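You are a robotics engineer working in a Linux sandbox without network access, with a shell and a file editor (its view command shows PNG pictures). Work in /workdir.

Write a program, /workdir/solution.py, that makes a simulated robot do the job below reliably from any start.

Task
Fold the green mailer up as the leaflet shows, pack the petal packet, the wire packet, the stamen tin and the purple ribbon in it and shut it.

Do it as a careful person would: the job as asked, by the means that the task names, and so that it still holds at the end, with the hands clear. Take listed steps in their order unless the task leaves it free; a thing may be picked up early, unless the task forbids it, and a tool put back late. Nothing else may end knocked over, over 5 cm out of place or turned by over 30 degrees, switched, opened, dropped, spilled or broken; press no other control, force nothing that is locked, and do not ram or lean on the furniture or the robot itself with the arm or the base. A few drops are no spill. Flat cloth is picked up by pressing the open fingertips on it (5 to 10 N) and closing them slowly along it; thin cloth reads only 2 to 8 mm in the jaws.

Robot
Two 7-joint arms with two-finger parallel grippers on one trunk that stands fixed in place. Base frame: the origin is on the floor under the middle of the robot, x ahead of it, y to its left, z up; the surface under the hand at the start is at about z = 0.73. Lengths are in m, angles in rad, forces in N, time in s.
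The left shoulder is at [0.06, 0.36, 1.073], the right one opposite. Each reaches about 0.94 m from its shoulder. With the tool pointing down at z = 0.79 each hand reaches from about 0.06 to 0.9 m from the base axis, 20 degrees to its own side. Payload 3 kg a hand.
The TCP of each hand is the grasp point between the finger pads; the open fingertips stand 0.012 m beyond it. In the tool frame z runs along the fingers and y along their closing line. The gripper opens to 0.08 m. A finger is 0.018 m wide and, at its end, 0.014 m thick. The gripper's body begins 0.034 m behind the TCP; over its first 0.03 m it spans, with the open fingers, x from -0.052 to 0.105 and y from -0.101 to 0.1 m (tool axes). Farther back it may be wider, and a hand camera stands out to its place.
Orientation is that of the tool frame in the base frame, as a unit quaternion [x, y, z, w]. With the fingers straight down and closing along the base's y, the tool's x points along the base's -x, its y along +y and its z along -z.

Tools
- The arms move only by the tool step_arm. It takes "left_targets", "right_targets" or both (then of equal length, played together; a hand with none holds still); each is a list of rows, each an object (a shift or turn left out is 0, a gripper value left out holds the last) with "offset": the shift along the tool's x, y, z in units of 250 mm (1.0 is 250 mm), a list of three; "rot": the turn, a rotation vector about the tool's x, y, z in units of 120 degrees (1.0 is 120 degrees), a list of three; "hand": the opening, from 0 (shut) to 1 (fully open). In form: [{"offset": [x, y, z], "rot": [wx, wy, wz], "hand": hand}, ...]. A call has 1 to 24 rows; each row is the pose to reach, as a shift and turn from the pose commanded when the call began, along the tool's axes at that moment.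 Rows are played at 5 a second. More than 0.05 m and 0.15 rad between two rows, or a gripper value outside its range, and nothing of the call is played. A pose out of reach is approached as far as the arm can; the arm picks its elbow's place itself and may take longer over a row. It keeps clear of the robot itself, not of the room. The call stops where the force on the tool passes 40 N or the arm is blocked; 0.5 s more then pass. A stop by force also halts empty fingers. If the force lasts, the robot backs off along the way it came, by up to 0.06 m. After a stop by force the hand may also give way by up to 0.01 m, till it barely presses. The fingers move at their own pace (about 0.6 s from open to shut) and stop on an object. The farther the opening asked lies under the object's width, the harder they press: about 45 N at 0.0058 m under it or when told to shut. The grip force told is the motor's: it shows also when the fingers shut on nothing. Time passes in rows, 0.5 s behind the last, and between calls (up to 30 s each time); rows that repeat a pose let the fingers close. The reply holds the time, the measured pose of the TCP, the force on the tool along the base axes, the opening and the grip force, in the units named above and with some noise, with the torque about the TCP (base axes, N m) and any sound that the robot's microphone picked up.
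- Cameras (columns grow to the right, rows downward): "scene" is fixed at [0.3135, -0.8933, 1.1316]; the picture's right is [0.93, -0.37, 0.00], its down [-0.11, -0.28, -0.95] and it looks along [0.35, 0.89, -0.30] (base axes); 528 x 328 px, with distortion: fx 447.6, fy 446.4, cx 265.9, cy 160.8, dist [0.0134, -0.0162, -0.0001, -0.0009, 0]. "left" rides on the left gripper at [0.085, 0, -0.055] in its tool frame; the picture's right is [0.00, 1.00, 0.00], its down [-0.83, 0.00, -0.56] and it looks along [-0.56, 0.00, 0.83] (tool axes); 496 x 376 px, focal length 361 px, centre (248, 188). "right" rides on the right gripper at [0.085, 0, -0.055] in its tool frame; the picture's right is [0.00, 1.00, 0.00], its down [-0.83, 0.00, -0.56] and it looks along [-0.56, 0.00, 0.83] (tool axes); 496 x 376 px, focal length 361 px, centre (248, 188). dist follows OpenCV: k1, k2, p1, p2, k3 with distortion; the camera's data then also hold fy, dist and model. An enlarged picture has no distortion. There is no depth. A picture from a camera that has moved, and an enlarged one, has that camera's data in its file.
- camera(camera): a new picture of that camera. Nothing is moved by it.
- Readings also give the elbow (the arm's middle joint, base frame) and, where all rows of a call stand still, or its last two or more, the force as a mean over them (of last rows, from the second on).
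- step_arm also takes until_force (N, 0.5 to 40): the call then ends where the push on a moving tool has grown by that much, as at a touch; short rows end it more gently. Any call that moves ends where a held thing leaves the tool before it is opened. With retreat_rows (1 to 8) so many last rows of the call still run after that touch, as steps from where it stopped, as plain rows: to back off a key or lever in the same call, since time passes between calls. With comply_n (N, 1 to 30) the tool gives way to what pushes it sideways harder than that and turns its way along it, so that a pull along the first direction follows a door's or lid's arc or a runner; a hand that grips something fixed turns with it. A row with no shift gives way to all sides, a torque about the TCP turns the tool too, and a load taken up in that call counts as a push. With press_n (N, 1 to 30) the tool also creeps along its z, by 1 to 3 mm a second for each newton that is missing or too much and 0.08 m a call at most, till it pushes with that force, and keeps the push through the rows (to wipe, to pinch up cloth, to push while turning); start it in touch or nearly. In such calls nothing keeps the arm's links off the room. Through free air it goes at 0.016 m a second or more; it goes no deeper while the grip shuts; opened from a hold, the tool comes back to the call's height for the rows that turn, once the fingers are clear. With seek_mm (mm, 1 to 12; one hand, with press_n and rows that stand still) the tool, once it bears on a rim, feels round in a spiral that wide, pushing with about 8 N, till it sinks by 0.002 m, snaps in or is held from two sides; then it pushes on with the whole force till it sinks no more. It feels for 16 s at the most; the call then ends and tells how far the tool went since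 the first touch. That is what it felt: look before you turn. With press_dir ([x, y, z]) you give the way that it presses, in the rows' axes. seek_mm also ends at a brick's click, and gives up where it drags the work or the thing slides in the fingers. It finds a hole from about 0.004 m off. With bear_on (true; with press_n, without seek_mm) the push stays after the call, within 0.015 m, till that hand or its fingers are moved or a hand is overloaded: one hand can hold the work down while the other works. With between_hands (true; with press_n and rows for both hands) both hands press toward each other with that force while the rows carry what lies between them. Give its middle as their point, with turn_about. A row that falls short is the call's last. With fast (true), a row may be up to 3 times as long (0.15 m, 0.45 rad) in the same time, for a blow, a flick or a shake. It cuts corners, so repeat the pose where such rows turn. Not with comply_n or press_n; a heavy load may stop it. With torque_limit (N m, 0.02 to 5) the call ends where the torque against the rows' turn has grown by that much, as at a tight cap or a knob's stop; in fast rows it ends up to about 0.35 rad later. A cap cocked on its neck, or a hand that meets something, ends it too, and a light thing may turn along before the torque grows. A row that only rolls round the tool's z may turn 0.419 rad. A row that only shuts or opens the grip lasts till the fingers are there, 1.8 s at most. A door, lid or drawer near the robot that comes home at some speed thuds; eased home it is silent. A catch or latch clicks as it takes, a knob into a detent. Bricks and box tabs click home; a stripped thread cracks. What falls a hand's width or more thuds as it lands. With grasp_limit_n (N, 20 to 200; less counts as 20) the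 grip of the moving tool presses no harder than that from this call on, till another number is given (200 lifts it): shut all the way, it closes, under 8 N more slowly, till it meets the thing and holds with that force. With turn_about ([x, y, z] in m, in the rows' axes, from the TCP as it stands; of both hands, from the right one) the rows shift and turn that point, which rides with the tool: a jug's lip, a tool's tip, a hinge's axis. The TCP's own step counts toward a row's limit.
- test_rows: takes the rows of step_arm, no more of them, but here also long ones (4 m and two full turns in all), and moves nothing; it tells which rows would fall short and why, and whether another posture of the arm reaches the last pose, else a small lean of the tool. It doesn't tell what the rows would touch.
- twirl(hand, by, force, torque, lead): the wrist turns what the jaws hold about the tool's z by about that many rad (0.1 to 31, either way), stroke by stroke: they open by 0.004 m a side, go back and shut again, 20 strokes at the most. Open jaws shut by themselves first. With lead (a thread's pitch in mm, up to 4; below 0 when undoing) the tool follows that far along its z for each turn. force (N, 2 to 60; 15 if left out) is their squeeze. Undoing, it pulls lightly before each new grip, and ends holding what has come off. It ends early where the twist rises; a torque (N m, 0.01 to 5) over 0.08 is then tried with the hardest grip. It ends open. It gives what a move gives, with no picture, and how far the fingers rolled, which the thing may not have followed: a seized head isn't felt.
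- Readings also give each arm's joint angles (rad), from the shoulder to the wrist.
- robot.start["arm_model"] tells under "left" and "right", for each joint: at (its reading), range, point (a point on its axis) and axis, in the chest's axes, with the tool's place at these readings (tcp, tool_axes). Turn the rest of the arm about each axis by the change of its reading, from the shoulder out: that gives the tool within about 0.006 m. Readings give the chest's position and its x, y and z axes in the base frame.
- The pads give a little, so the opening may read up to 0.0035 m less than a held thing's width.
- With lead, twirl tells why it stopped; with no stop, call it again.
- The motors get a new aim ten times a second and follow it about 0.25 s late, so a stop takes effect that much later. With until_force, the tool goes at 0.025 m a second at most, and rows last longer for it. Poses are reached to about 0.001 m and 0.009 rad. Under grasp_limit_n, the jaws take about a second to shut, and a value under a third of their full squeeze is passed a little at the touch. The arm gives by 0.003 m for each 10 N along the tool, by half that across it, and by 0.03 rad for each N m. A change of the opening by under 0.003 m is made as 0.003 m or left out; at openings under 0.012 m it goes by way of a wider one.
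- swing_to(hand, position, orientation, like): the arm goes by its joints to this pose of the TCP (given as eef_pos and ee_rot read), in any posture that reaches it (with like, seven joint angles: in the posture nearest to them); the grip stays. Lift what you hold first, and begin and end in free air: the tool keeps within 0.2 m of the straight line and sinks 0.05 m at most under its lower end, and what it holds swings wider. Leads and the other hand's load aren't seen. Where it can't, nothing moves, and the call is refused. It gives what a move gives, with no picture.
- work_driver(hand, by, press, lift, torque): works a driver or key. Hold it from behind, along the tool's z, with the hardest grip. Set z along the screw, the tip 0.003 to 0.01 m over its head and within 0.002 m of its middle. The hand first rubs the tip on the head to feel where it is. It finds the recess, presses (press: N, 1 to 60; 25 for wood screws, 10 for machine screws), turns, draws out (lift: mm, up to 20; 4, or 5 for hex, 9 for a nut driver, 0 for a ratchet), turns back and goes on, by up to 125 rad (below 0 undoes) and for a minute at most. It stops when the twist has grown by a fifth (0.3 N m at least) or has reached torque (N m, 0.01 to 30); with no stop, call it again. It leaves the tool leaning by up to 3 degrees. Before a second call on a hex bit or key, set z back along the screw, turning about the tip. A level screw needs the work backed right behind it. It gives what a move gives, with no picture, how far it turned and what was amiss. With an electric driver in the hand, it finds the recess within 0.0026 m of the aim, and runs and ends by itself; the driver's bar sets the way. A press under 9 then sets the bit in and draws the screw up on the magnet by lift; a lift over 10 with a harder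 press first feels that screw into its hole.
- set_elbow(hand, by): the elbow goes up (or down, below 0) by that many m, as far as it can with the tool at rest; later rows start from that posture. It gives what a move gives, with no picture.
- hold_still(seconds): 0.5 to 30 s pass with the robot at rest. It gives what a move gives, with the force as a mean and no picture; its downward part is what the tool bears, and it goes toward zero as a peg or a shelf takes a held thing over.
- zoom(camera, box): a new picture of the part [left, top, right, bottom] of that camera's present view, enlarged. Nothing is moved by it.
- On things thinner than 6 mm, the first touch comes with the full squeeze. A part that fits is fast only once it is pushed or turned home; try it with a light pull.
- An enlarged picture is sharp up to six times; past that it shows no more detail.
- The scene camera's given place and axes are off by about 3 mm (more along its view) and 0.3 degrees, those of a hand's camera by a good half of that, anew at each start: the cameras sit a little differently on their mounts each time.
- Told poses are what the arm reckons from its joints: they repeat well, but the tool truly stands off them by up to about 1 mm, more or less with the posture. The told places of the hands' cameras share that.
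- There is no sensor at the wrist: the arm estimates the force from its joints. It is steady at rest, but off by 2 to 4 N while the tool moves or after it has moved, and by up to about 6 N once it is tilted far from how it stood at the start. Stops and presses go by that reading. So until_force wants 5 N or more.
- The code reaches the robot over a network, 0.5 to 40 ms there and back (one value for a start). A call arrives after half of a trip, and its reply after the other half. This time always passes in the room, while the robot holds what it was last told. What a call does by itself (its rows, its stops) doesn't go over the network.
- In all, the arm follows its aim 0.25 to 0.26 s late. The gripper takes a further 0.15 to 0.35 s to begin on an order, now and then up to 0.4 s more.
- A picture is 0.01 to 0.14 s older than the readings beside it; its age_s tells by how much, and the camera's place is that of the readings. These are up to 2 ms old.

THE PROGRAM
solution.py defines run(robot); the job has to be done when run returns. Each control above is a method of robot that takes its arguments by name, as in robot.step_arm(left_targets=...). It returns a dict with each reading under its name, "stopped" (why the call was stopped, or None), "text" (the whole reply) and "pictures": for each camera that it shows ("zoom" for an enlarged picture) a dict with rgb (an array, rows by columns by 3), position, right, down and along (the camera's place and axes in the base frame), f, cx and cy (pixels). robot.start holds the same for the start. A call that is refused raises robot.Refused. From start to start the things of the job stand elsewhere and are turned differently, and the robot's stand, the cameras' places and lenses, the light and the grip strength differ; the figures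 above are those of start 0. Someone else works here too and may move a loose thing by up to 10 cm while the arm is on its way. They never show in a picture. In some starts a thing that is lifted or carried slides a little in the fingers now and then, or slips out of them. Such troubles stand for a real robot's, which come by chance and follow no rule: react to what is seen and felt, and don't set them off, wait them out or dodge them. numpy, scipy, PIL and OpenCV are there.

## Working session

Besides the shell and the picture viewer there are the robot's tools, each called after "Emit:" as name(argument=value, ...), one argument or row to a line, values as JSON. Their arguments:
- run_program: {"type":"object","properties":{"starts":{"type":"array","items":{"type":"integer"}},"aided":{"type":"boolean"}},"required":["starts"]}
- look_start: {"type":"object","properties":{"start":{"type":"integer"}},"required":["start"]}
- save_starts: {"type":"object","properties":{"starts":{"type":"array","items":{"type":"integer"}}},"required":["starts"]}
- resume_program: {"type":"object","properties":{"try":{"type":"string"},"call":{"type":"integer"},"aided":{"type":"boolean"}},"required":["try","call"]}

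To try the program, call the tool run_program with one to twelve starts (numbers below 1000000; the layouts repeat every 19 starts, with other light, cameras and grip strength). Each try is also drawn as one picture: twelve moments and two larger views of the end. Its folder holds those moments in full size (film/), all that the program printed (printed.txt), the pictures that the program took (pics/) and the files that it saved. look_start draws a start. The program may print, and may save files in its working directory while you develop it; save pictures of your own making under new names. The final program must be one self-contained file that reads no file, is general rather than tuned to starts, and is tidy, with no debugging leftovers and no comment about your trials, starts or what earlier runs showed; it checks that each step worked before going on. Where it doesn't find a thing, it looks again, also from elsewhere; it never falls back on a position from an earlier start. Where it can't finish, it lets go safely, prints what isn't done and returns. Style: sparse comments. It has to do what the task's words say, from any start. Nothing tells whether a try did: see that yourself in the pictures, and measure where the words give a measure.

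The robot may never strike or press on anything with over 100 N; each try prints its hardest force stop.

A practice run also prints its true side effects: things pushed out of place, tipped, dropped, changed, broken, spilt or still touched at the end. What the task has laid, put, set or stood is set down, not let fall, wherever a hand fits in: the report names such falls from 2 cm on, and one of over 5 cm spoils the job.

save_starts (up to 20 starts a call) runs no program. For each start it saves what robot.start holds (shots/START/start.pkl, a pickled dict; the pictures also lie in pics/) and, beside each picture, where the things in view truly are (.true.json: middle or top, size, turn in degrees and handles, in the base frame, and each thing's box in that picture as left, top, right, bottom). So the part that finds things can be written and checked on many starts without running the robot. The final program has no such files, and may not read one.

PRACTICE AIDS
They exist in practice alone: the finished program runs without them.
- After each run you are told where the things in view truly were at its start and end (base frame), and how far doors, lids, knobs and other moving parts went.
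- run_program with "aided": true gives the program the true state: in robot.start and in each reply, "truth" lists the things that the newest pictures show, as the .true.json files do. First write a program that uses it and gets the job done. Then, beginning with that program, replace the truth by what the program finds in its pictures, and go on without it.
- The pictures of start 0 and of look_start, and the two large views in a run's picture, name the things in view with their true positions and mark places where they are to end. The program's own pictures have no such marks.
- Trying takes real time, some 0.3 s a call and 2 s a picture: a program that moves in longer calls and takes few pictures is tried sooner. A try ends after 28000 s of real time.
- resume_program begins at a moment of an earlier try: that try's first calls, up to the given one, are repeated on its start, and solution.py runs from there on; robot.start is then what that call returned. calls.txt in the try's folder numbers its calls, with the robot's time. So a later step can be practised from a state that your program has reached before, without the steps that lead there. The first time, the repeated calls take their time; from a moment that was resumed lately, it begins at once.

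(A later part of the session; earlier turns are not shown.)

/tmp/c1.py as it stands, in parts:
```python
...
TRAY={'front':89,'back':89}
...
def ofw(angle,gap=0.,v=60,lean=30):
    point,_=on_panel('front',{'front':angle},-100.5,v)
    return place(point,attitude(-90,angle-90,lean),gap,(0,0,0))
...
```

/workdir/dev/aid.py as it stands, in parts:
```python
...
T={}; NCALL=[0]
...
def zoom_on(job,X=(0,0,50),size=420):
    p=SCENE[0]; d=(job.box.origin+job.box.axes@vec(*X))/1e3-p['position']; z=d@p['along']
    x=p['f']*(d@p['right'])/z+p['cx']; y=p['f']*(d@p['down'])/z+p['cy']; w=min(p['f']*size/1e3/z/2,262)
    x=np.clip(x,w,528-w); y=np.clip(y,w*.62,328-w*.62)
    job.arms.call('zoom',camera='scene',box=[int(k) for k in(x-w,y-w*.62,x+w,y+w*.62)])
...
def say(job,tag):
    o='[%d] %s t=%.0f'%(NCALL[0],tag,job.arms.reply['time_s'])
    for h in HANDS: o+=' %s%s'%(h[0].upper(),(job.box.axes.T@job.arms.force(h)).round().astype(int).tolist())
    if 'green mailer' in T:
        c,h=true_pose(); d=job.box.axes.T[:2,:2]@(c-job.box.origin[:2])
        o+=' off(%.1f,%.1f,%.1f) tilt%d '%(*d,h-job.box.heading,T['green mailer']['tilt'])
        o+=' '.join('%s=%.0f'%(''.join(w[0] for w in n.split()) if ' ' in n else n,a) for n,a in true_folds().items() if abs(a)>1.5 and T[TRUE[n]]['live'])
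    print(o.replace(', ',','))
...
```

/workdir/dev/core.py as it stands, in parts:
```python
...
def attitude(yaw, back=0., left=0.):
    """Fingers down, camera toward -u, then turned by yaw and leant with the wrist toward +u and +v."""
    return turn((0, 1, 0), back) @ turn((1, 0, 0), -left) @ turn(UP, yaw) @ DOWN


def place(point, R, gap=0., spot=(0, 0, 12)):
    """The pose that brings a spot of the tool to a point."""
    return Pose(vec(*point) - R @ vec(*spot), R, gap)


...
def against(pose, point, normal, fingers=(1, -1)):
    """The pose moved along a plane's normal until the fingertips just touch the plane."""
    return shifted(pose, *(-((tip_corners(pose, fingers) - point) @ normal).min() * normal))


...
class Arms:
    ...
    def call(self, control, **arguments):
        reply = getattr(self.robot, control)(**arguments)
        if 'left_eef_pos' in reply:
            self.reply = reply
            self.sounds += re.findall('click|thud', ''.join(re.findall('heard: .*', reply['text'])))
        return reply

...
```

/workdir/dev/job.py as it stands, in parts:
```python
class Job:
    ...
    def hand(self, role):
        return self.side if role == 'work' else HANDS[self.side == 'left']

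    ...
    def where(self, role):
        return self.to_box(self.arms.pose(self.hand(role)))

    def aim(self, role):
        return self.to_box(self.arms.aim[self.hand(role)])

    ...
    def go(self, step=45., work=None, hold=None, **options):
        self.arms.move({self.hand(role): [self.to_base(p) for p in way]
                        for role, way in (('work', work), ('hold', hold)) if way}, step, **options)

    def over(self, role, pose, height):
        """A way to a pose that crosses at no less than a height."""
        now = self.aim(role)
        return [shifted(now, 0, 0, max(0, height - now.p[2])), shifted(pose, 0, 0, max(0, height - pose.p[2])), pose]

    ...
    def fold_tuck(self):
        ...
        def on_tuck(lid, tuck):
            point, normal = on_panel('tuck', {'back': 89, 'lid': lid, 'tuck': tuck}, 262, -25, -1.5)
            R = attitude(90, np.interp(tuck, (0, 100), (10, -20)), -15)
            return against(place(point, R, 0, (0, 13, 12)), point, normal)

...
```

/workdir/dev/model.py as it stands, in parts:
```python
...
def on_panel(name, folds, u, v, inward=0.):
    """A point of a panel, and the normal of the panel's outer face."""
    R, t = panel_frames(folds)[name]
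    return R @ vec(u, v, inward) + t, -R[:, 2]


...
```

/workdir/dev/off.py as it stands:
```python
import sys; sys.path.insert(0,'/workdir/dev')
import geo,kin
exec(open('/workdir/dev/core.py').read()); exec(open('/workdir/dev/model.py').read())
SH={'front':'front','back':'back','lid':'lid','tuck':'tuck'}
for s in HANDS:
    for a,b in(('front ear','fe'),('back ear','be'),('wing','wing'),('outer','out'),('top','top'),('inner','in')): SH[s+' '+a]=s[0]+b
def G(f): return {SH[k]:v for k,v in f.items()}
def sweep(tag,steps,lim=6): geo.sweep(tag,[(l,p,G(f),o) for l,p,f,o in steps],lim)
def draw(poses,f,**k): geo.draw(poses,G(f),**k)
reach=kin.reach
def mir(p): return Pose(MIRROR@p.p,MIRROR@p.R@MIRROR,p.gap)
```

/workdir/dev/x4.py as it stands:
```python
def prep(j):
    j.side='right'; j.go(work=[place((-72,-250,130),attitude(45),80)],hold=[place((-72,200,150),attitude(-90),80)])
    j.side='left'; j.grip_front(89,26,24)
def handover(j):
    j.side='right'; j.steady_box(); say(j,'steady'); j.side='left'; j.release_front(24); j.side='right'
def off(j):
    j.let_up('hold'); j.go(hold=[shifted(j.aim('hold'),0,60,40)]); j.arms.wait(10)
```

Emit:
resume_program(
  try="049_start0",
  call=195,
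  aided=true,
)

```text
start 0: the program ran to its end; ended at 338 s after 8 calls; force stops 0; side effects: parcel front is still touched; picture: runs/050_start0/film.png
truly, at the start (base frame, m): green mailer middle [0.522, -0.161, 0.731], turned -87.0 degrees; petal packet middle [0.67, 0.237, 0.745], turned 120.0 degrees; green mailer inside top [0.526, -0.161, 0.733], turned -87.0 degrees; wire packet middle [0.743, 0.28, 0.744], turned 120.0 degrees; stamen tin middle [0.741, 0.117, 0.745], turned 30.0 degrees; purple ribbon middle [0.814, 0.16, 0.745], turned -150.0 degrees; green mailer right back ear middle [0.613, -0.273, 0.731], turned to 0.0 degrees (shut 90.0, open 0.0); green mailer right lid wing middle [0.698, -0.257, 0.731], turned to 0.0 degrees (shut 90.0, open 0.0); green mailer back wall middle [0.608, -0.156, 0.731], turned to -0.0 degrees (shut 90.0, open 0.0); green mailer right outer wall middle [0.529, -0.286, 0.731], turned to -0.0 degrees (shut 90.0, open 0.0); green mailer lid middle [0.691, -0.151, 0.731], turned to -0.0 degrees (shut 90.0, open 0.0); green mailer right wall top middle [0.531, -0.318, 0.731], turned to 0.0 degrees (shut 90.0, open 0.0); green mailer right inner wall middle [0.533, -0.35, 0.731], turned to 0.0 degrees (shut 90.0, open 0.0); green mailer tuck flap middle [0.771, -0.146, 0.731], turned to -0.0 degrees (shut 90.0, open 0.0); green mailer right front ear middle [0.445, -0.283, 0.731], turned to -0.0 degrees (shut 90.0, open 0.0); green mailer left lid wing middle [0.686, -0.045, 0.731], turned to 0.0 degrees (shut 90.0, open 0.0)
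truly, at the end (base frame, m): green mailer middle [0.533, -0.235, 0.732], turned -90.0 degrees; purple ribbon middle [0.814, 0.16, 0.745], turned -150.0 degrees; green mailer front wall middle [0.476, -0.235, 0.76], turned to 89.2 degrees (shut 90.0, open 0.0); green mailer tuck flap middle [0.592, -0.235, 0.925], turned to 0.0 degrees (shut 90.0, open 0.0); green mailer right inner wall middle [0.533, -0.324, 0.762], turned to 98.0 degrees (shut 90.0, open 0.0); green mailer right wall top middle [0.533, -0.328, 0.79], turned to 81.2 degrees (shut 90.0, open 0.0); green mailer right outer wall middle [0.533, -0.331, 0.761], turned to 89.6 degrees (shut 90.0, open 0.0); green mailer lid middle [0.591, -0.235, 0.845], turned to -0.0 degrees (shut 90.0, open 0.0); green mailer back wall middle [0.59, -0.235, 0.761], turned to 89.3 degrees (shut 90.0, open 0.0); green mailer left front ear middle [0.501, -0.143, 0.76], turned to 89.5 degrees (shut 90.0, open 0.0); green mailer left outer wall middle [0.533, -0.139, 0.761], turned to 89.5 degrees (shut 90.0, open 0.0); green mailer right lid wing middle [0.591, -0.341, 0.846], turned to 0.6 degrees (shut 90.0, open 0.0); leaflet middle [0.945, -0.286, 0.863], turned -100.0 degrees
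truly, parts that move: green mailer right back ear turns from 90 (shut) to 0 (open) degrees: 0 at the start, 0 to 0 on the way, 0 at the end; green mailer right lid wing turns from 90 (shut) to 0 (open) degrees: 0 at the start, 0 to 0.6 on the way, 0.6 at the end; green mailer back wall turns from 90 (shut) to 0 (open) degrees: -0 at the start, -0 to 89.3 on the way, 89.3 at the end; green mailer right outer wall turns from 90 (shut) to 0 (open) degrees: -0 at the start, -0 to 90.3 on the way, 89.6 at the end; green mailer lid turns from 90 (shut) to 0 (open) degrees: -0 at the start, -0 to 0.1 on the way, -0 at the end; green mailer right wall top turns from 90 (shut) to 0 (open) degrees: 0 at the start, 0 to 98.9 on the way, 81.2 at the end; green mailer right inner wall turns from 90 (shut) to 0 (open) degrees: 0 at the start, 0 to 99.4 on the way, 98 at the end; green mailer tuck flap turns from 90 (shut) to 0 (open) degrees: -0 at the start, -0 to -0 on the way, 0 at the end
[1] look t=326 L[0,-1,-2] R[1,1,1] off(0.0,0.0,0.0) tilt0 front=89 back=89 lfe=90 lo=90 lt=83 li=96 rfe=90 ro=90 rt=81 ri=98
[5] == prep t=333 L[-1,0,1] R[0,1,1] off(-0.8,0.2,0.0) tilt0 front=89 back=89 lfe=90 lo=90 lt=83 li=96 rfe=90 ro=90 rt=81 ri=98
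[6] ready t=336 L[0,-1,-1] R[0,0,0] off(-0.7,0.2,0.0) tilt0 front=89 back=89 lfe=90 lo=90 lt=83 li=96 rfe=90 ro=90 rt=81 ri=98
    > 7 left hand out of reach, approached as far as the arm can: row 4 (row 4: the arm would meet the other arm; short by 0.01 m and 0.0 rad)
[7] SETBACK the left hand fell short t=338 L[2,1,-1] R[0,0,0] off(-0.8,0.2,0.0) tilt0 front=89 back=89 lfe=90 lo=90 lt=83 li=96 rfe=90 ro=90 rt=81 ri=98
```

```bash
cd /workdir; cat >> dev/aid.py <<'E'
def would(job,tag,**ways):
    t={}
    for role,way in ways.items():
        h=job.hand(role); p,R,_=job.arms.aim[h]
        t[h+'_targets']=[{'offset':(R.T@(r.p-p)/250).tolist(),'rot':(np.degrees(Rotation.from_matrix(R.T@r.R).as_rotvec())/120).tolist(),'hand':float(r.gap/80)} for r in map(job.to_base,way)]
    print('would',tag,job.arms.robot.test_rows(**t)['text'][:330].replace('\n',' '))
E
cat > /tmp/y.py <<'E'
def probe(j):
    j.side='left'
    for v,lean in((25,15),(50,15),(65,15),(50,30),(65,30),(65,45)):
        def on_tuck(lid, tuck):
            point, normal = on_panel('tuck', {'back': 89, 'lid': lid, 'tuck': tuck}, 262, -v, -1.5)
            R = attitude(90, np.interp(tuck, (0, 100), (10, -20)), -lean)
            return against(place(point, R, 0, (0, 13, 12)), point, normal)
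        would(j,(v,lean),work=[on_tuck(0,0)]+[on_tuck(12,a) for a in(0,30,60,100)])
E
dev/b "probe" /tmp/y.py; cat runs/050_start0/calls.txt | tail -9
```

```text
195 326.4 s zoom
196 326.5 s camera
197 328.5 s step_arm
198 331.5 s step_arm
199 332.6 s step_arm
200 332.7 s zoom
201 336.3 s step_arm
202 337.7 s step_arm
203 337.7 s zoom
```

Emit:
resume_program(
  try="050_start0",
  call=201,
  aided=true,
)

```text
start 0: the program ran to its end; ended at 337 s after 8 calls; force stops 0; side effects: parcel front is still touched; picture: runs/051_start0/film.png
truly, at the start (base frame, m): green mailer middle [0.522, -0.161, 0.731], turned -87.0 degrees; petal packet middle [0.67, 0.237, 0.745], turned 120.0 degrees; green mailer inside top [0.526, -0.161, 0.733], turned -87.0 degrees; wire packet middle [0.743, 0.28, 0.744], turned 120.0 degrees; stamen tin middle [0.741, 0.117, 0.745], turned 30.0 degrees; purple ribbon middle [0.814, 0.16, 0.745], turned -150.0 degrees; green mailer right back ear middle [0.613, -0.273, 0.731], turned to 0.0 degrees (shut 90.0, open 0.0); green mailer right lid wing middle [0.698, -0.257, 0.731], turned to 0.0 degrees (shut 90.0, open 0.0); green mailer back wall middle [0.608, -0.156, 0.731], turned to -0.0 degrees (shut 90.0, open 0.0); green mailer right outer wall middle [0.529, -0.286, 0.731], turned to -0.0 degrees (shut 90.0, open 0.0); green mailer lid middle [0.691, -0.151, 0.731], turned to -0.0 degrees (shut 90.0, open 0.0); green mailer right wall top middle [0.531, -0.318, 0.731], turned to 0.0 degrees (shut 90.0, open 0.0); green mailer right inner wall middle [0.533, -0.35, 0.731], turned to 0.0 degrees (shut 90.0, open 0.0); green mailer tuck flap middle [0.771, -0.146, 0.731], turned to -0.0 degrees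 (shut 90.0, open 0.0); green mailer right front ear middle [0.445, -0.283, 0.731], turned to -0.0 degrees (shut 90.0, open 0.0); green mailer left lid wing middle [0.686, -0.045, 0.731], turned to 0.0 degrees (shut 90.0, open 0.0)
truly, at the end (base frame, m): green mailer middle [0.533, -0.235, 0.732], turned -90.0 degrees; purple ribbon middle [0.814, 0.16, 0.745], turned -150.0 degrees; green mailer front wall middle [0.476, -0.235, 0.76], turned to 89.2 degrees (shut 90.0, open 0.0); green mailer tuck flap middle [0.592, -0.235, 0.925], turned to 0.0 degrees (shut 90.0, open 0.0); green mailer right front ear middle [0.501, -0.328, 0.76], turned to 89.5 degrees (shut 90.0, open 0.0); green mailer right inner wall middle [0.533, -0.324, 0.762], turned to 98.0 degrees (shut 90.0, open 0.0); green mailer right wall top middle [0.533, -0.328, 0.79], turned to 81.2 degrees (shut 90.0, open 0.0); green mailer right outer wall middle [0.533, -0.331, 0.761], turned to 89.6 degrees (shut 90.0, open 0.0); green mailer right back ear middle [0.565, -0.328, 0.76], turned to 89.5 degrees (shut 90.0, open 0.0); green mailer lid middle [0.591, -0.235, 0.845], turned to -0.0 degrees (shut 90.0, open 0.0); green mailer back wall middle [0.59, -0.235, 0.761], turned to 89.3 degrees (shut 90.0, open 0.0); green mailer left wall top middle [0.533, -0.143, 0.79], turned to 83.4 degrees (shut 90.0, open 0.0); green mailer left outer wall middle [0.533, -0.139, 0.761], turned to 89.5 degrees (shut 90.0, open 0.0); green mailer right lid wing middle [0.591, -0.341, 0.846], turned to 0.6 degrees (shut 90.0, open 0.0); leaflet middle [0.945, -0.286, 0.863], turned -100.0 degrees
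truly, parts that move: green mailer right back ear turns from 90 (shut) to 0 (open) degrees: 0 at the start, 0 to 89.5 on the way, 89.5 at the end; green mailer right lid wing turns from 90 (shut) to 0 (open) degrees: 0 at the start, 0 to 0.6 on the way, 0.6 at the end; green mailer back wall turns from 90 (shut) to 0 (open) degrees: -0 at the start, -0 to 89.3 on the way, 89.3 at the end; green mailer right outer wall turns from 90 (shut) to 0 (open) degrees: -0 at the start, -0 to 89.6 on the way, 89.6 at the end; green mailer lid turns from 90 (shut) to 0 (open) degrees: -0 at the start, -0 to -0 on the way, -0 at the end; green mailer right wall top turns from 90 (shut) to 0 (open) degrees: 0 at the start, 0 to 81.2 on the way, 81.2 at the end; green mailer right inner wall turns from 90 (shut) to 0 (open) degrees: 0 at the start, 0 to 98 on the way, 98 at the end; green mailer tuck flap turns from 90 (shut) to 0 (open) degrees: -0 at the start, -0 to -0 on the way, 0 at the end
[1] look t=336 L[0,-1,-1] R[0,0,0] off(0.0,0.0,0.0) tilt0 front=89 back=89 lo=90 lt=83 rfe=90 rbe=90 ro=90 rt=81 ri=98
would (25, 15) left hand would fall short: row 2, 3, 4, 5 (row 2: the arm would meet the other arm; short by 0.033 m and 0.0 rad; no clear posture reaches the last pose from here; it does with the tool turned by [-0.384, -0.367, -0.035] rad about the base axes)
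would (50, 15) left hand would fall short: row 4, 5 (row 4: the arm would meet the other arm; short by 0.01 m and 0.087 rad; another posture of the arm reaches the last pose)
would (65, 15) every row is in reach
would (50, 30) every row is in reach
would (65, 30) every row is in reach
would (65, 45) every row is in reach
[2] == probe t=336 L[0,-1,-1] R[0,0,0] off(0.0,0.0,0.0) tilt0 front=89 back=89 lo=90 lt=83 rfe=90 rbe=90 ro=90 rt=81 ri=98
```

```bash
cd /workdir; sed -i "s/'tuck': tuck}, 262, -25, -1.5)/'tuck': tuck}, 262, -52, -1.5)/; s/(10, -20)), -15)/(10, -20)), -34)/" dev/job.py; dev/b "'left',J.fold_tuck,J.fold_wing,handover,J.fold_wing,relook,J.close_lid,off" dev/x4.py
```

```text
(no output)
```

Emit:
resume_program(
  try="050_start0",
  call=201,
  aided=true,
)

```text
start 0: the program ran to its end; ended at 445 s after 53 calls; force stops 0; side effects: none; picture: runs/052_start0/film.png
truly, at the start (base frame, m): green mailer middle [0.522, -0.161, 0.731], turned -87.0 degrees; petal packet middle [0.67, 0.237, 0.745], turned 120.0 degrees; green mailer inside top [0.526, -0.161, 0.733], turned -87.0 degrees; wire packet middle [0.743, 0.28, 0.744], turned 120.0 degrees; stamen tin middle [0.741, 0.117, 0.745], turned 30.0 degrees; purple ribbon middle [0.814, 0.16, 0.745], turned -150.0 degrees; green mailer right back ear middle [0.613, -0.273, 0.731], turned to 0.0 degrees (shut 90.0, open 0.0); green mailer right lid wing middle [0.698, -0.257, 0.731], turned to 0.0 degrees (shut 90.0, open 0.0); green mailer back wall middle [0.608, -0.156, 0.731], turned to -0.0 degrees (shut 90.0, open 0.0); green mailer right outer wall middle [0.529, -0.286, 0.731], turned to -0.0 degrees (shut 90.0, open 0.0); green mailer lid middle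 [0.691, -0.151, 0.731], turned to -0.0 degrees (shut 90.0, open 0.0); green mailer right wall top middle [0.531, -0.318, 0.731], turned to 0.0 degrees (shut 90.0, open 0.0); green mailer right inner wall middle [0.533, -0.35, 0.731], turned to 0.0 degrees (shut 90.0, open 0.0); green mailer tuck flap middle [0.771, -0.146, 0.731], turned to -0.0 degrees (shut 90.0, open 0.0); green mailer right front ear middle [0.445, -0.283, 0.731], turned to -0.0 degrees (shut 90.0, open 0.0); green mailer left lid wing middle [0.686, -0.045, 0.731], turned to 0.0 degrees (shut 90.0, open 0.0)
truly, at the end (base frame, m): green mailer middle [0.533, -0.233, 0.731], turned -90.0 degrees; green mailer inside top [0.537, -0.233, 0.733], turned -90.0 degrees; wire packet middle [0.743, 0.28, 0.744], turned 120.0 degrees; stamen tin middle [0.741, 0.117, 0.745], turned 30.0 degrees; purple ribbon middle [0.814, 0.16, 0.745], turned -150.0 degrees; green mailer lid middle [0.533, -0.233, 0.789], turned to 89.5 degrees (shut 90.0, open 0.0); green mailer tuck flap middle [0.479, -0.233, 0.763], turned to 90.1 degrees (shut 90.0, open 0.0); green mailer front wall middle [0.476, -0.233, 0.76], turned to 89.3 degrees (shut 90.0, open 0.0); green mailer left wall top middle [0.533, -0.14, 0.79], turned to 88.6 degrees (shut 90.0, open 0.0); green mailer right wall top middle [0.533, -0.326, 0.79], turned to 82.1 degrees (shut 90.0, open 0.0); green mailer left outer wall middle [0.533, -0.137, 0.761], turned to 89.5 degrees (shut 90.0, open 0.0); green mailer right lid wing middle [0.532, -0.317, 0.768], turned to 91.8 degrees (shut 90.0, open 0.0); green mailer left lid wing middle [0.533, -0.151, 0.768], turned to 96.5 degrees (shut 90.0, open 0.0); green mailer left inner wall middle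 [0.533, -0.144, 0.761], turned to 90.7 degrees (shut 90.0, open 0.0); green mailer left front ear middle [0.501, -0.14, 0.759], turned to 89.5 degrees (shut 90.0, open 0.0); green mailer right inner wall middle [0.533, -0.322, 0.762], turned to 97.2 degrees (shut 90.0, open 0.0)
truly, parts that move: green mailer right back ear turns from 90 (shut) to 0 (open) degrees: 0 at the start, 0 to 0 on the way, 0 at the end; green mailer right lid wing turns from 90 (shut) to 0 (open) degrees: 0 at the start, 0 to 154.9 on the way, 91.8 at the end; green mailer back wall turns from 90 (shut) to 0 (open) degrees: -0 at the start, -0 to 91.3 on the way, 90.8 at the end; green mailer right outer wall turns from 90 (shut) to 0 (open) degrees: -0 at the start, -0 to 89.6 on the way, 89.6 at the end; green mailer lid turns from 90 (shut) to 0 (open) degrees: -0 at the start, -1.4 to 89.5 on the way, 89.5 at the end; green mailer right wall top turns from 90 (shut) to 0 (open) degrees: 0 at the start, 0 to 82.1 on the way, 82.1 at the end; green mailer right inner wall turns from 90 (shut) to 0 (open) degrees: 0 at the start, 0 to 98 on the way, 97.2 at the end; green mailer tuck flap turns from 90 (shut) to 0 (open) degrees: -0 at the start, -0 to 106.3 on the way, 90.1 at the end
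li=94 rw=129 ro=90 rt=82 ri=98
[29] wing t=394 L[0,2,12] R[1,-2,-1] off(-0.7,3.1,0.1) tilt3 front=89 back=90 tuck=33 lbe=90 lw=97 lo=90 lt=86 li=94 rw=155 ro=90 rt=82 ri=98
[30] dwell t=403 L[0,2,12] R[1,-2,-2] off(-0.6,3.2,0.1) tilt3 front=89 back=90 tuck=33 lbe=90 lw=97 lo=90 lt=86 li=94 rw=155 ro=90 rt=82 ri=98
[31] rest t=404 L[1,-1,11] R[1,0,-1] off(-1.4,1.6,-0.5) tilt1 front=89 back=90 tuck=33 lbe=90 lw=96 lo=90 lt=86 li=93 rw=92 ro=90 rt=82 ri=98
[32] == fold_wing t=404 L[1,-1,11] R[1,0,-1] off(-1.3,1.1,-0.5) tilt1 front=89 back=90 lbe=90 lw=96 lo=90 lt=86 li=93 rw=92 ro=90 rt=82 ri=98
[33] == relook t=404 L[1,-1,11] R[1,0,-1] off(-1.3,1.1,-0.5) tilt1 front=89 back=90 lbe=90 lw=96 lo=90 lt=86 li=93 rw=92 ro=90 rt=82 ri=98
[34] look t=404 L[1,-1,11] R[1,0,-1] off(0.0,0.0,0.0) tilt1 front=89 back=90 lbe=90 lw=96 lo=90 lt=86 li=93 rw=92 ro=90 rt=82 ri=98
[36] ready t=412 L[1,-2,12] R[0,-1,0] off(-0.1,0.5,0.0) tilt1 front=90 back=90 tuck=33 lbe=90 lw=96 lo=90 lt=86 li=93 rw=92 ri=98
[37] L20 t=414 L[1,-1,12] R[1,-1,0] off(-0.2,0.4,-0.2) tilt0 front=90 back=91 lid=20 tuck=42 lbe=90 lw=96 lo=90 lt=86 li=93 rw=92 rt=82
[38] L40 t=415 L[2,-2,12] R[-4,-2,6] off(0.0,0.4,-0.1) tilt0 front=90 back=91 lid=41 tuck=78 lbe=90 lw=96 lo=90 lt=86 li=93 rw=92 rt=82
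[39] L56 t=416 L[2,-2,11] R[-4,-3,5] off(0.3,0.4,0.1) tilt0 front=90 lid=58 tuck=106 lbe=90 lw=96 lo=90 lt=86 li=93 rw=92 rt=82 ri=97
[40] L62 t=417 L[2,-1,12] R[-3,-2,2] off(0.8,0.5,0.3) tilt0 front=90 lid=65 tuck=106 lbe=90 lw=96 lo=90 lt=86 li=93 rw=92 rt=82 ri=97
[42] L68 t=418 L[2,-1,11] R[-1,-1,2] off(1.0,0.9,0.5) tilt0 front=90 back=90 lid=70 tuck=102 lw=96 lo=90 lt=86 li=93 rw=92 ro=90 rt=82 ri=97
[43] L71 t=420 L[2,-1,12] R[1,-1,2] off(1.3,0.9,0.5) tilt0 front=89 back=91 lid=69 tuck=104 lw=96 lo=90 lt=87 li=93 rw=92 ro=90 rt=82 ri=97
[45] handover t=421 L[2,-1,12] R[0,0,0] off(1.0,0.9,0.5) tilt0 front=89 back=91 lid=69 tuck=103 lw=96 lo=90 lt=87 rw=92 ro=90 rt=82 ri=97
[47] dwell t=431 L[2,-1,12] R[-1,0,2] off(1.0,0.9,0.6) tilt0 front=89 back=91 lid=90 tuck=90 lw=96 lo=90 lt=89 rw=92 ro=90 rt=82 ri=97
[48] rest t=433 L[3,-1,11] R[0,1,1] off(0.9,0.9,0.6) tilt0 front=89 back=91 lid=90 tuck=90 lw=96 lo=90 lt=89 rw=92 ro=90 rt=82 ri=97
[49] == close_lid t=433 L[3,-1,11] R[0,1,1] off(0.8,1.1,0.5) tilt0 front=89 back=91 lid=90 tuck=90 lw=96 lo=90 lt=89 li=91 rw=92 rt=82 ri=97
[53] == off t=445 L[0,1,0] R[0,1,0] off(1.1,0.9,0.6) tilt0 front=89 lid=90 tuck=90 lw=96 lo=90 lt=89 li=91 rw=92 ro=90 rt=82 ri=97
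```

```bash
cd /workdir; head -32 runs/052_start0/printed.txt | sed 's/ l[fb]e=[0-9]*//g; s/ r[fb]e=[0-9]*//g; s/ [lr][oti]=[0-9]*//g'; dev/sheet 052 zoom 4 400
```

```text
[1] look t=336 L[0,-1,-1] R[0,0,0] off(0.0,0.0,0.0) tilt0 front=89 back=89
[2] ready t=338 L[1,0,-3] R[1,0,0] off(0.3,-0.2,0.2) tilt0 front=89 back=89
[3] lid t=340 L[1,-2,-1] R[0,0,0] off(-0.9,0.1,0.3) tilt1 front=90 back=91 lid=8
[5] dwell t=350 L[5,1,33] R[-2,-1,0] off(-2.7,-0.4,-0.3) tilt1 front=91 back=90 lid=8 tuck=61
[6] rest t=351 L[1,-1,-1] R[1,-1,0] off(0.6,-0.2,0.2) tilt0 front=89 back=91 tuck=34
[7] == fold_tuck t=351 L[1,-1,-1] R[1,-1,0] off(0.5,-0.3,0.2) tilt0 front=89 back=91 tuck=34
[9] ready t=359 L[1,1,-2] R[0,-1,1] off(0.7,0.5,0.1) tilt0 front=89 back=91 tuck=34
[10] wing t=360 L[4,4,-1] R[-2,-4,1] off(-1.7,-1.4,-0.1) tilt2 front=91 back=91 lid=7 tuck=34 lw=14
[11] wing t=362 L[3,4,-2] R[-1,-3,1] off(-1.6,-1.5,-0.4) tilt3 front=91 back=91 lid=4 tuck=34 lw=87
[12] wing t=363 L[2,4,-1] R[0,-4,0] off(0.0,-1.3,-0.7) tilt1 front=90 back=91 tuck=34 lw=133
[13] wing t=364 L[1,4,-1] R[0,-4,0] off(0.1,-1.2,-0.8) tilt0 front=90 back=90 tuck=33 lw=162
[14] dwell t=373 L[1,4,-1] R[0,-4,0] off(0.2,-1.2,-0.5) tilt0 front=90 back=90 tuck=33 lw=162
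[15] rest t=375 L[1,1,-1] R[0,-1,0] off(0.4,-0.0,0.1) tilt0 front=89 back=90 tuck=33 lw=97
[16] == fold_wing t=375 L[1,1,-1] R[0,-1,0] off(0.4,-0.0,0.1) tilt0 front=89 back=90 tuck=33 lw=97
[17] above t=376 L[1,1,-2] R[1,-1,0] off(-0.1,0.2,0.1) tilt0 front=89 back=90 tuck=33 lw=97
[20] steady t=379 L[3,-2,11] R[1,-1,0] off(-0.1,0.0,0.1) tilt0 front=89 back=90 tuck=33 lw=97
[23] == handover t=381 L[3,-1,11] R[0,-1,-1] off(-0.2,0.2,0.1) tilt0 front=89 back=90 tuck=33 lw=97
[25] ready t=388 L[0,-1,12] R[2,-1,0] off(-0.2,0.4,0.1) tilt0 front=89 back=90 tuck=33 lw=96
[26] wing t=390 L[0,1,12] R[3,-3,0] off(-0.3,1.1,0.1) tilt1 front=89 back=91 lid=7 tuck=33 lw=96 rw=19
[27] wing t=391 L[0,1,12] R[2,-3,-1] off(-2.3,2.0,-1.0) tilt2 front=89 back=91 lid=5 tuck=33 lw=96 rw=77
[28] wing t=393 L[0,2,12] R[1,-3,-1] off(-1.2,3.2,-0.5) tilt3 front=89 back=91 tuck=33 lw=97 rw=129
[29] wing t=394 L[0,2,12] R[1,-2,-1] off(-0.7,3.1,0.1) tilt3 front=89 back=90 tuck=33 lw=97 rw=155
[30] dwell t=403 L[0,2,12] R[1,-2,-2] off(-0.6,3.2,0.1) tilt3 front=89 back=90 tuck=33 lw=97 rw=155
[31] rest t=404 L[1,-1,11] R[1,0,-1] off(-1.4,1.6,-0.5) tilt1 front=89 back=90 tuck=33 lw=96 rw=92
[32] == fold_wing t=404 L[1,-1,11] R[1,0,-1] off(-1.3,1.1,-0.5) tilt1 front=89 back=90 lw=96 rw=92
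[33] == relook t=404 L[1,-1,11] R[1,0,-1] off(-1.3,1.1,-0.5) tilt1 front=89 back=90 lw=96 rw=92
[34] look t=404 L[1,-1,11] R[1,0,-1] off(0.0,0.0,0.0) tilt1 front=89 back=90 lw=96 rw=92
[36] ready t=412 L[1,-2,12] R[0,-1,0] off(-0.1,0.5,0.0) tilt1 front=90 back=90 tuck=33 lw=96 rw=92
[37] L20 t=414 L[1,-1,12] R[1,-1,0] off(-0.2,0.4,-0.2) tilt0 front=90 back=91 lid=20 tuck=42 lw=96 rw=92
[38] L40 t=415 L[2,-2,12] R[-4,-2,6] off(0.0,0.4,-0.1) tilt0 front=90 back=91 lid=41 tuck=78 lw=96 rw=92
[39] L56 t=416 L[2,-2,11] R[-4,-3,5] off(0.3,0.4,0.1) tilt0 front=90 lid=58 tuck=106 lw=96 rw=92
[40] L62 t=417 L[2,-1,12] R[-3,-2,2] off(0.8,0.5,0.3) tilt0 front=90 lid=65 tuck=106 lw=96 rw=92
/workdir/runs/052_start0 10
```

View /tmp/s.png

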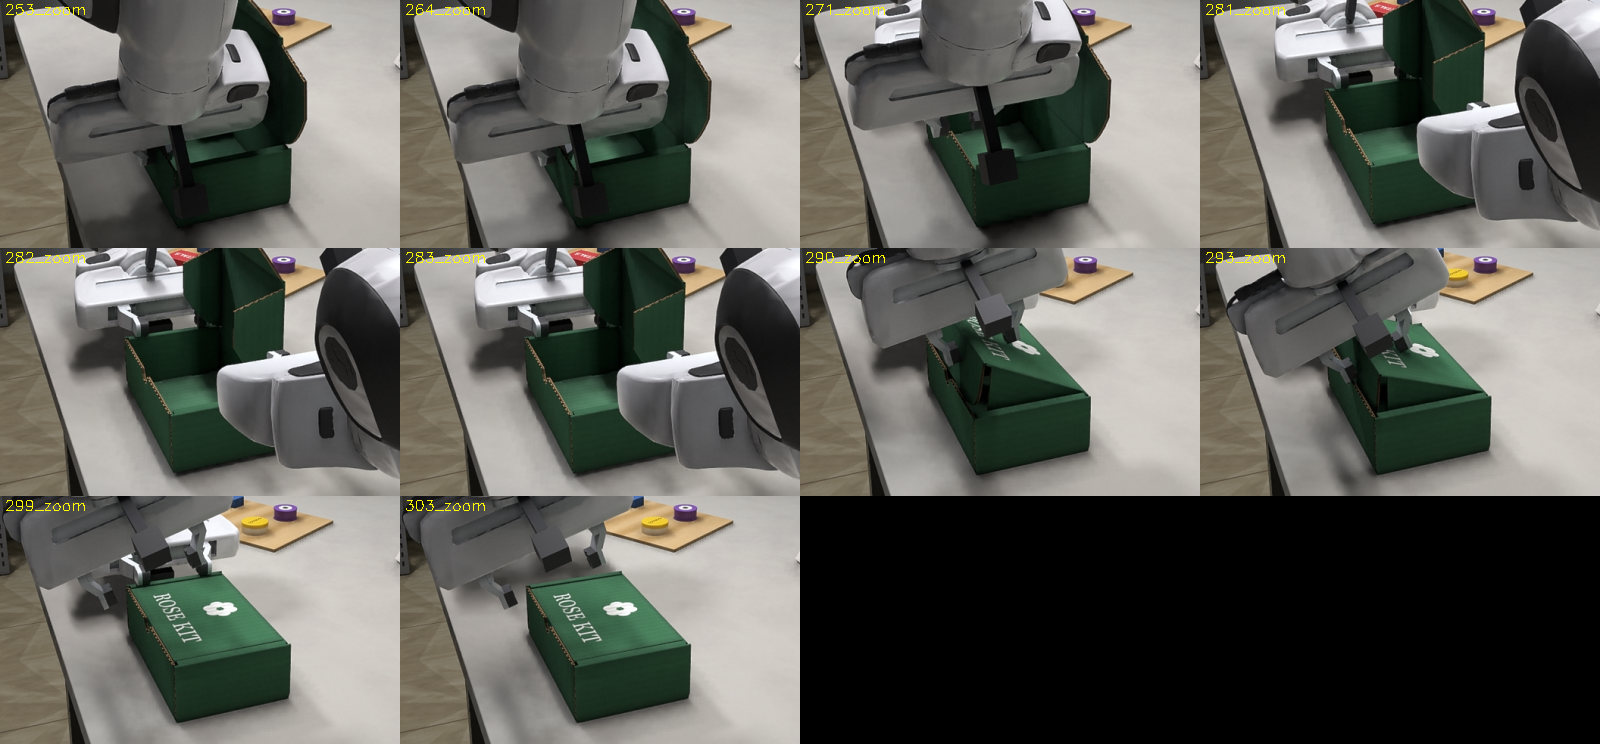

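```bash
cd /workdir; cat > /tmp/c2.py <<'E'
exec(open('/tmp/c1.py').read().split('for v,lean')[0])
H=ofw(89,3,26,30)
def on_tuck(L,T):
    point,normal=on_panel('tuck',{'back':89,'lid':L,'tuck':T},262,-52,-1.5)
    return against(place(point,attitude(90,np.interp(T,(0,100),(10,-20)),-34),0,(0,13,12)),point,normal)
for T in (0,20,40,60,80,100):
  p=on_tuck(12,T); print(T,p.p.round(),p.R[:,1].round(2)); sweep('tuck',[(T,p,dict(TRAY,back=91,lid=8,tuck=min(T+5,61)),H)],8)
draw([on_tuck(12,100),H],dict(TRAY,back=91,lid=8,tuck=61))
E
python3 /tmp/c2.py
```

```text
0 [ 47. -59. 212.] [-0.98  0.    0.17]
tuck: tip+/tuck -0.0@0[0..0]; fl+/tuck 3.3@0[0..0]
20 [ 34. -59. 210.] [-1.    0.    0.07]
tuck: tip+/tuck 0.0@20[20..20]; fl+/tuck 6.4@20[20..20]
40 [ 22. -59. 204.] [-1.    0.   -0.03]
tuck: tip+/tuck 0.3@40[40..40]
60 [ 14. -59. 195.] [-0.99  0.   -0.14]
tuck: tip+/tuck -1.4@60[60..60]; tip-/tuck 4.2@60[60..60]
80 [  9. -59. 184.] [-0.97  0.   -0.24]
tuck: tip+/tuck -1.5@80[80..80]; tip-/tuck -1.5@80[80..80]; fl+/tuck -1.5@80[80..80]; fl-/tuck 6.6@80[80..80]
100 [  8. -59. 172.] [-0.94  0.   -0.34]
tuck: tip+/tuck -1.4@100[100..100]; tip-/tuck -1.4@100[100..100]; fl+/tuck -1.5@100[100..100]; fl-/tuck -1.5@100[100..100]
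```

View /tmp/d.png

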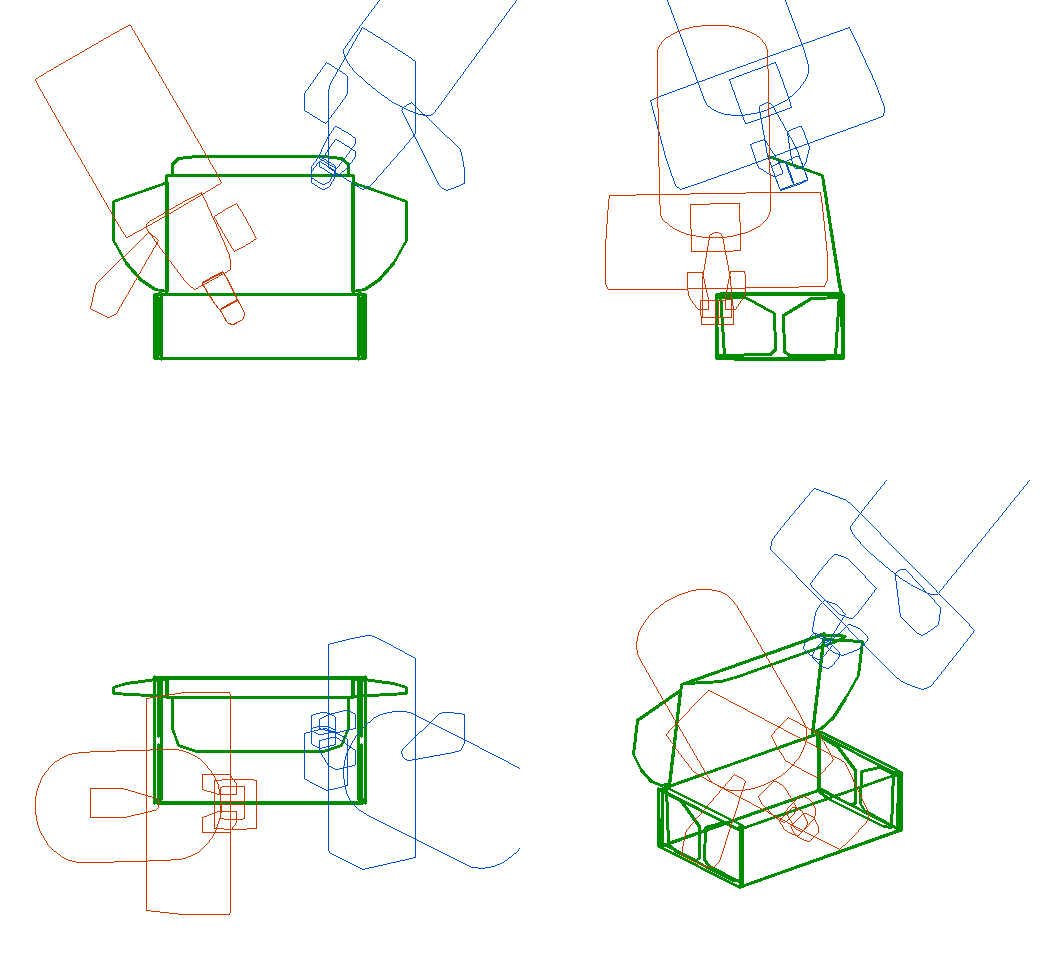

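```bash
cd /workdir; cat > /tmp/y.py <<'E'
def probe(j):
    j.side='left'
    def on_tuck(lid, tuck):
        point, normal = on_panel('tuck', {'back': 89, 'lid': lid, 'tuck': tuck}, 262, -52, -1.5)
        R = attitude(90, np.interp(tuck, (0, 100), (10, -20)), -34)
        return against(place(point, R, 0, (0, 13, 12)), point, normal)
    j.go(work=j.over('work', on_tuck(-12, 0), 250))
    j.go(15., work=[on_tuck(0, 0), on_tuck(10, 0)])
    for seq in ((10,20,30,40),(50,60),(70,80),(90,100)):
        j.go(work=[on_tuck(10,a) for a in seq]); zoom_on(j,(10,0,170),200); say(j,'T%d %s'%(seq[-1],(j.where('work').p-j.aim('work').p).round()))
    j.arms.call('camera',camera='left'); j.arms.call('camera',camera='right')
E
dev/b "probe" /tmp/y.py
```

```text
(no output)
```

Emit:
resume_program(
  try="050_start0",
  call=201,
  aided=true,
)

```text
start 0: the program ran to its end; ended at 344 s after 14 calls; force stops 0; side effects: parcel front is still touched; parcel flap is still touched; picture: runs/053_start0/film.png
truly, at the start (base frame, m): green mailer middle [0.522, -0.161, 0.731], turned -87.0 degrees; petal packet middle [0.67, 0.237, 0.745], turned 120.0 degrees; green mailer inside top [0.526, -0.161, 0.733], turned -87.0 degrees; wire packet middle [0.743, 0.28, 0.744], turned 120.0 degrees; stamen tin middle [0.741, 0.117, 0.745], turned 30.0 degrees; purple ribbon middle [0.814, 0.16, 0.745], turned -150.0 degrees; green mailer right back ear middle [0.613, -0.273, 0.731], turned to 0.0 degrees (shut 90.0, open 0.0); green mailer right lid wing middle [0.698, -0.257, 0.731], turned to 0.0 degrees (shut 90.0, open 0.0); green mailer back wall middle [0.608, -0.156, 0.731], turned to -0.0 degrees (shut 90.0, open 0.0); green mailer right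 outer wall middle [0.529, -0.286, 0.731], turned to -0.0 degrees (shut 90.0, open 0.0); green mailer lid middle [0.691, -0.151, 0.731], turned to -0.0 degrees (shut 90.0, open 0.0); green mailer right wall top middle [0.531, -0.318, 0.731], turned to 0.0 degrees (shut 90.0, open 0.0); green mailer right inner wall middle [0.533, -0.35, 0.731], turned to 0.0 degrees (shut 90.0, open 0.0); green mailer tuck flap middle [0.771, -0.146, 0.731], turned to -0.0 degrees (shut 90.0, open 0.0); green mailer right front ear middle [0.445, -0.283, 0.731], turned to -0.0 degrees (shut 90.0, open 0.0); green mailer left lid wing middle [0.686, -0.045, 0.731], turned to 0.0 degrees (shut 90.0, open 0.0)
truly, at the end (base frame, m): green mailer middle [0.532, -0.236, 0.732], turned -90.0 degrees; green mailer inside top [0.536, -0.236, 0.734], turned -90.0 degrees; stamen tin middle [0.741, 0.117, 0.745], turned 30.0 degrees; purple ribbon middle [0.814, 0.16, 0.745], turned -150.0 degrees; green mailer front wall middle [0.476, -0.235, 0.76], turned to 91.0 degrees (shut 90.0, open 0.0); green mailer tuck flap middle [0.546, -0.236, 0.908], turned to 61.5 degrees (shut 90.0, open 0.0); green mailer right inner wall middle [0.532, -0.324, 0.763], turned to 98.0 degrees (shut 90.0, open 0.0); green mailer right wall top middle [0.531, -0.328, 0.791], turned to 81.2 degrees (shut 90.0, open 0.0); green mailer right outer wall middle [0.532, -0.332, 0.761], turned to 89.6 degrees (shut 90.0, open 0.0); green mailer left lid wing middle [0.579, -0.13, 0.846], turned to 0.0 degrees (shut 90.0, open 0.0); green mailer lid middle [0.579, -0.236, 0.845], turned to 7.4 degrees (shut 90.0, open 0.0); green mailer right back ear middle [0.563, -0.328, 0.76], turned to 89.5 degrees (shut 90.0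, open 0.0); green mailer back wall middle [0.588, -0.236, 0.762], turned to 90.8 degrees (shut 90.0, open 0.0); green mailer right lid wing middle [0.578, -0.341, 0.846], turned to 0.6 degrees (shut 90.0, open 0.0); leaflet middle [0.945, -0.286, 0.863], turned -100.0 degrees
truly, parts that move: green mailer right back ear turns from 90 (shut) to 0 (open) degrees: 0 at the start, 0 to 89.5 on the way, 89.5 at the end; green mailer right lid wing turns from 90 (shut) to 0 (open) degrees: 0 at the start, 0 to 0.6 on the way, 0.6 at the end; green mailer back wall turns from 90 (shut) to 0 (open) degrees: -0 at the start, -0 to 91 on the way, 90.8 at the end; green mailer right outer wall turns from 90 (shut) to 0 (open) degrees: -0 at the start, -0 to 89.6 on the way, 89.6 at the end; green mailer lid turns from 90 (shut) to 0 (open) degrees: -0 at the start, -0 to 11 on the way, 7.4 at the end; green mailer right wall top turns from 90 (shut) to 0 (open) degrees: 0 at the start, 0 to 81.2 on the way, 81.2 at the end; green mailer right inner wall turns from 90 (shut) to 0 (open) degrees: 0 at the start, 0 to 98 on the way, 98 at the end; green mailer tuck flap turns from 90 (shut) to 0 (open) degrees: -0 at the start, -0 to 61.5 on the way, 61.5 at the end
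[1] look t=336 L[0,-1,-1] R[0,0,0] off(0.0,0.0,0.0) tilt0 front=89 back=89 lo=90 lt=83 ro=90 rt=81 ri=98
[5] T40 [ 3. -0.  5.] t=341 L[5,0,6] R[-2,-1,0] off(-1.3,0.1,0.3) tilt1 front=90 back=91 lid=11 tuck=12 lo=90 lt=83 ro=90 rt=81 ri=98
[7] T60 [ 2. -0.  7.] t=342 L[4,1,11] R[0,-2,0] off(-0.7,0.2,0.4) tilt1 front=90 back=91 lid=11 tuck=35 lo=90 lt=83 ro=90 rt=81 ri=98
[9] T80 [ 3.  0. 12.] t=343 L[3,1,17] R[1,-1,0] off(-1.7,-0.1,0.3) tilt1 front=91 back=91 lid=8 tuck=57 lo=90 lt=83 ro=90 rt=81 ri=98
[11] T100 [ 3.  0. 20.] t=344 L[5,2,30] R[2,1,0] off(-1.7,-0.5,-0.1) tilt1 front=91 back=91 lid=7 tuck=61 lo=90 lt=83 ro=90 rt=81 ri=98
[14] == probe t=344 L[5,2,30] R[2,1,0] off(-1.7,-0.4,-0.1) tilt1 front=91 back=91 lid=7 tuck=62 rbe=90 ro=90 rt=81 ri=98
```

```bash
cd /workdir; dev/last 7 4 420 .7
```

```text
(no output)
```

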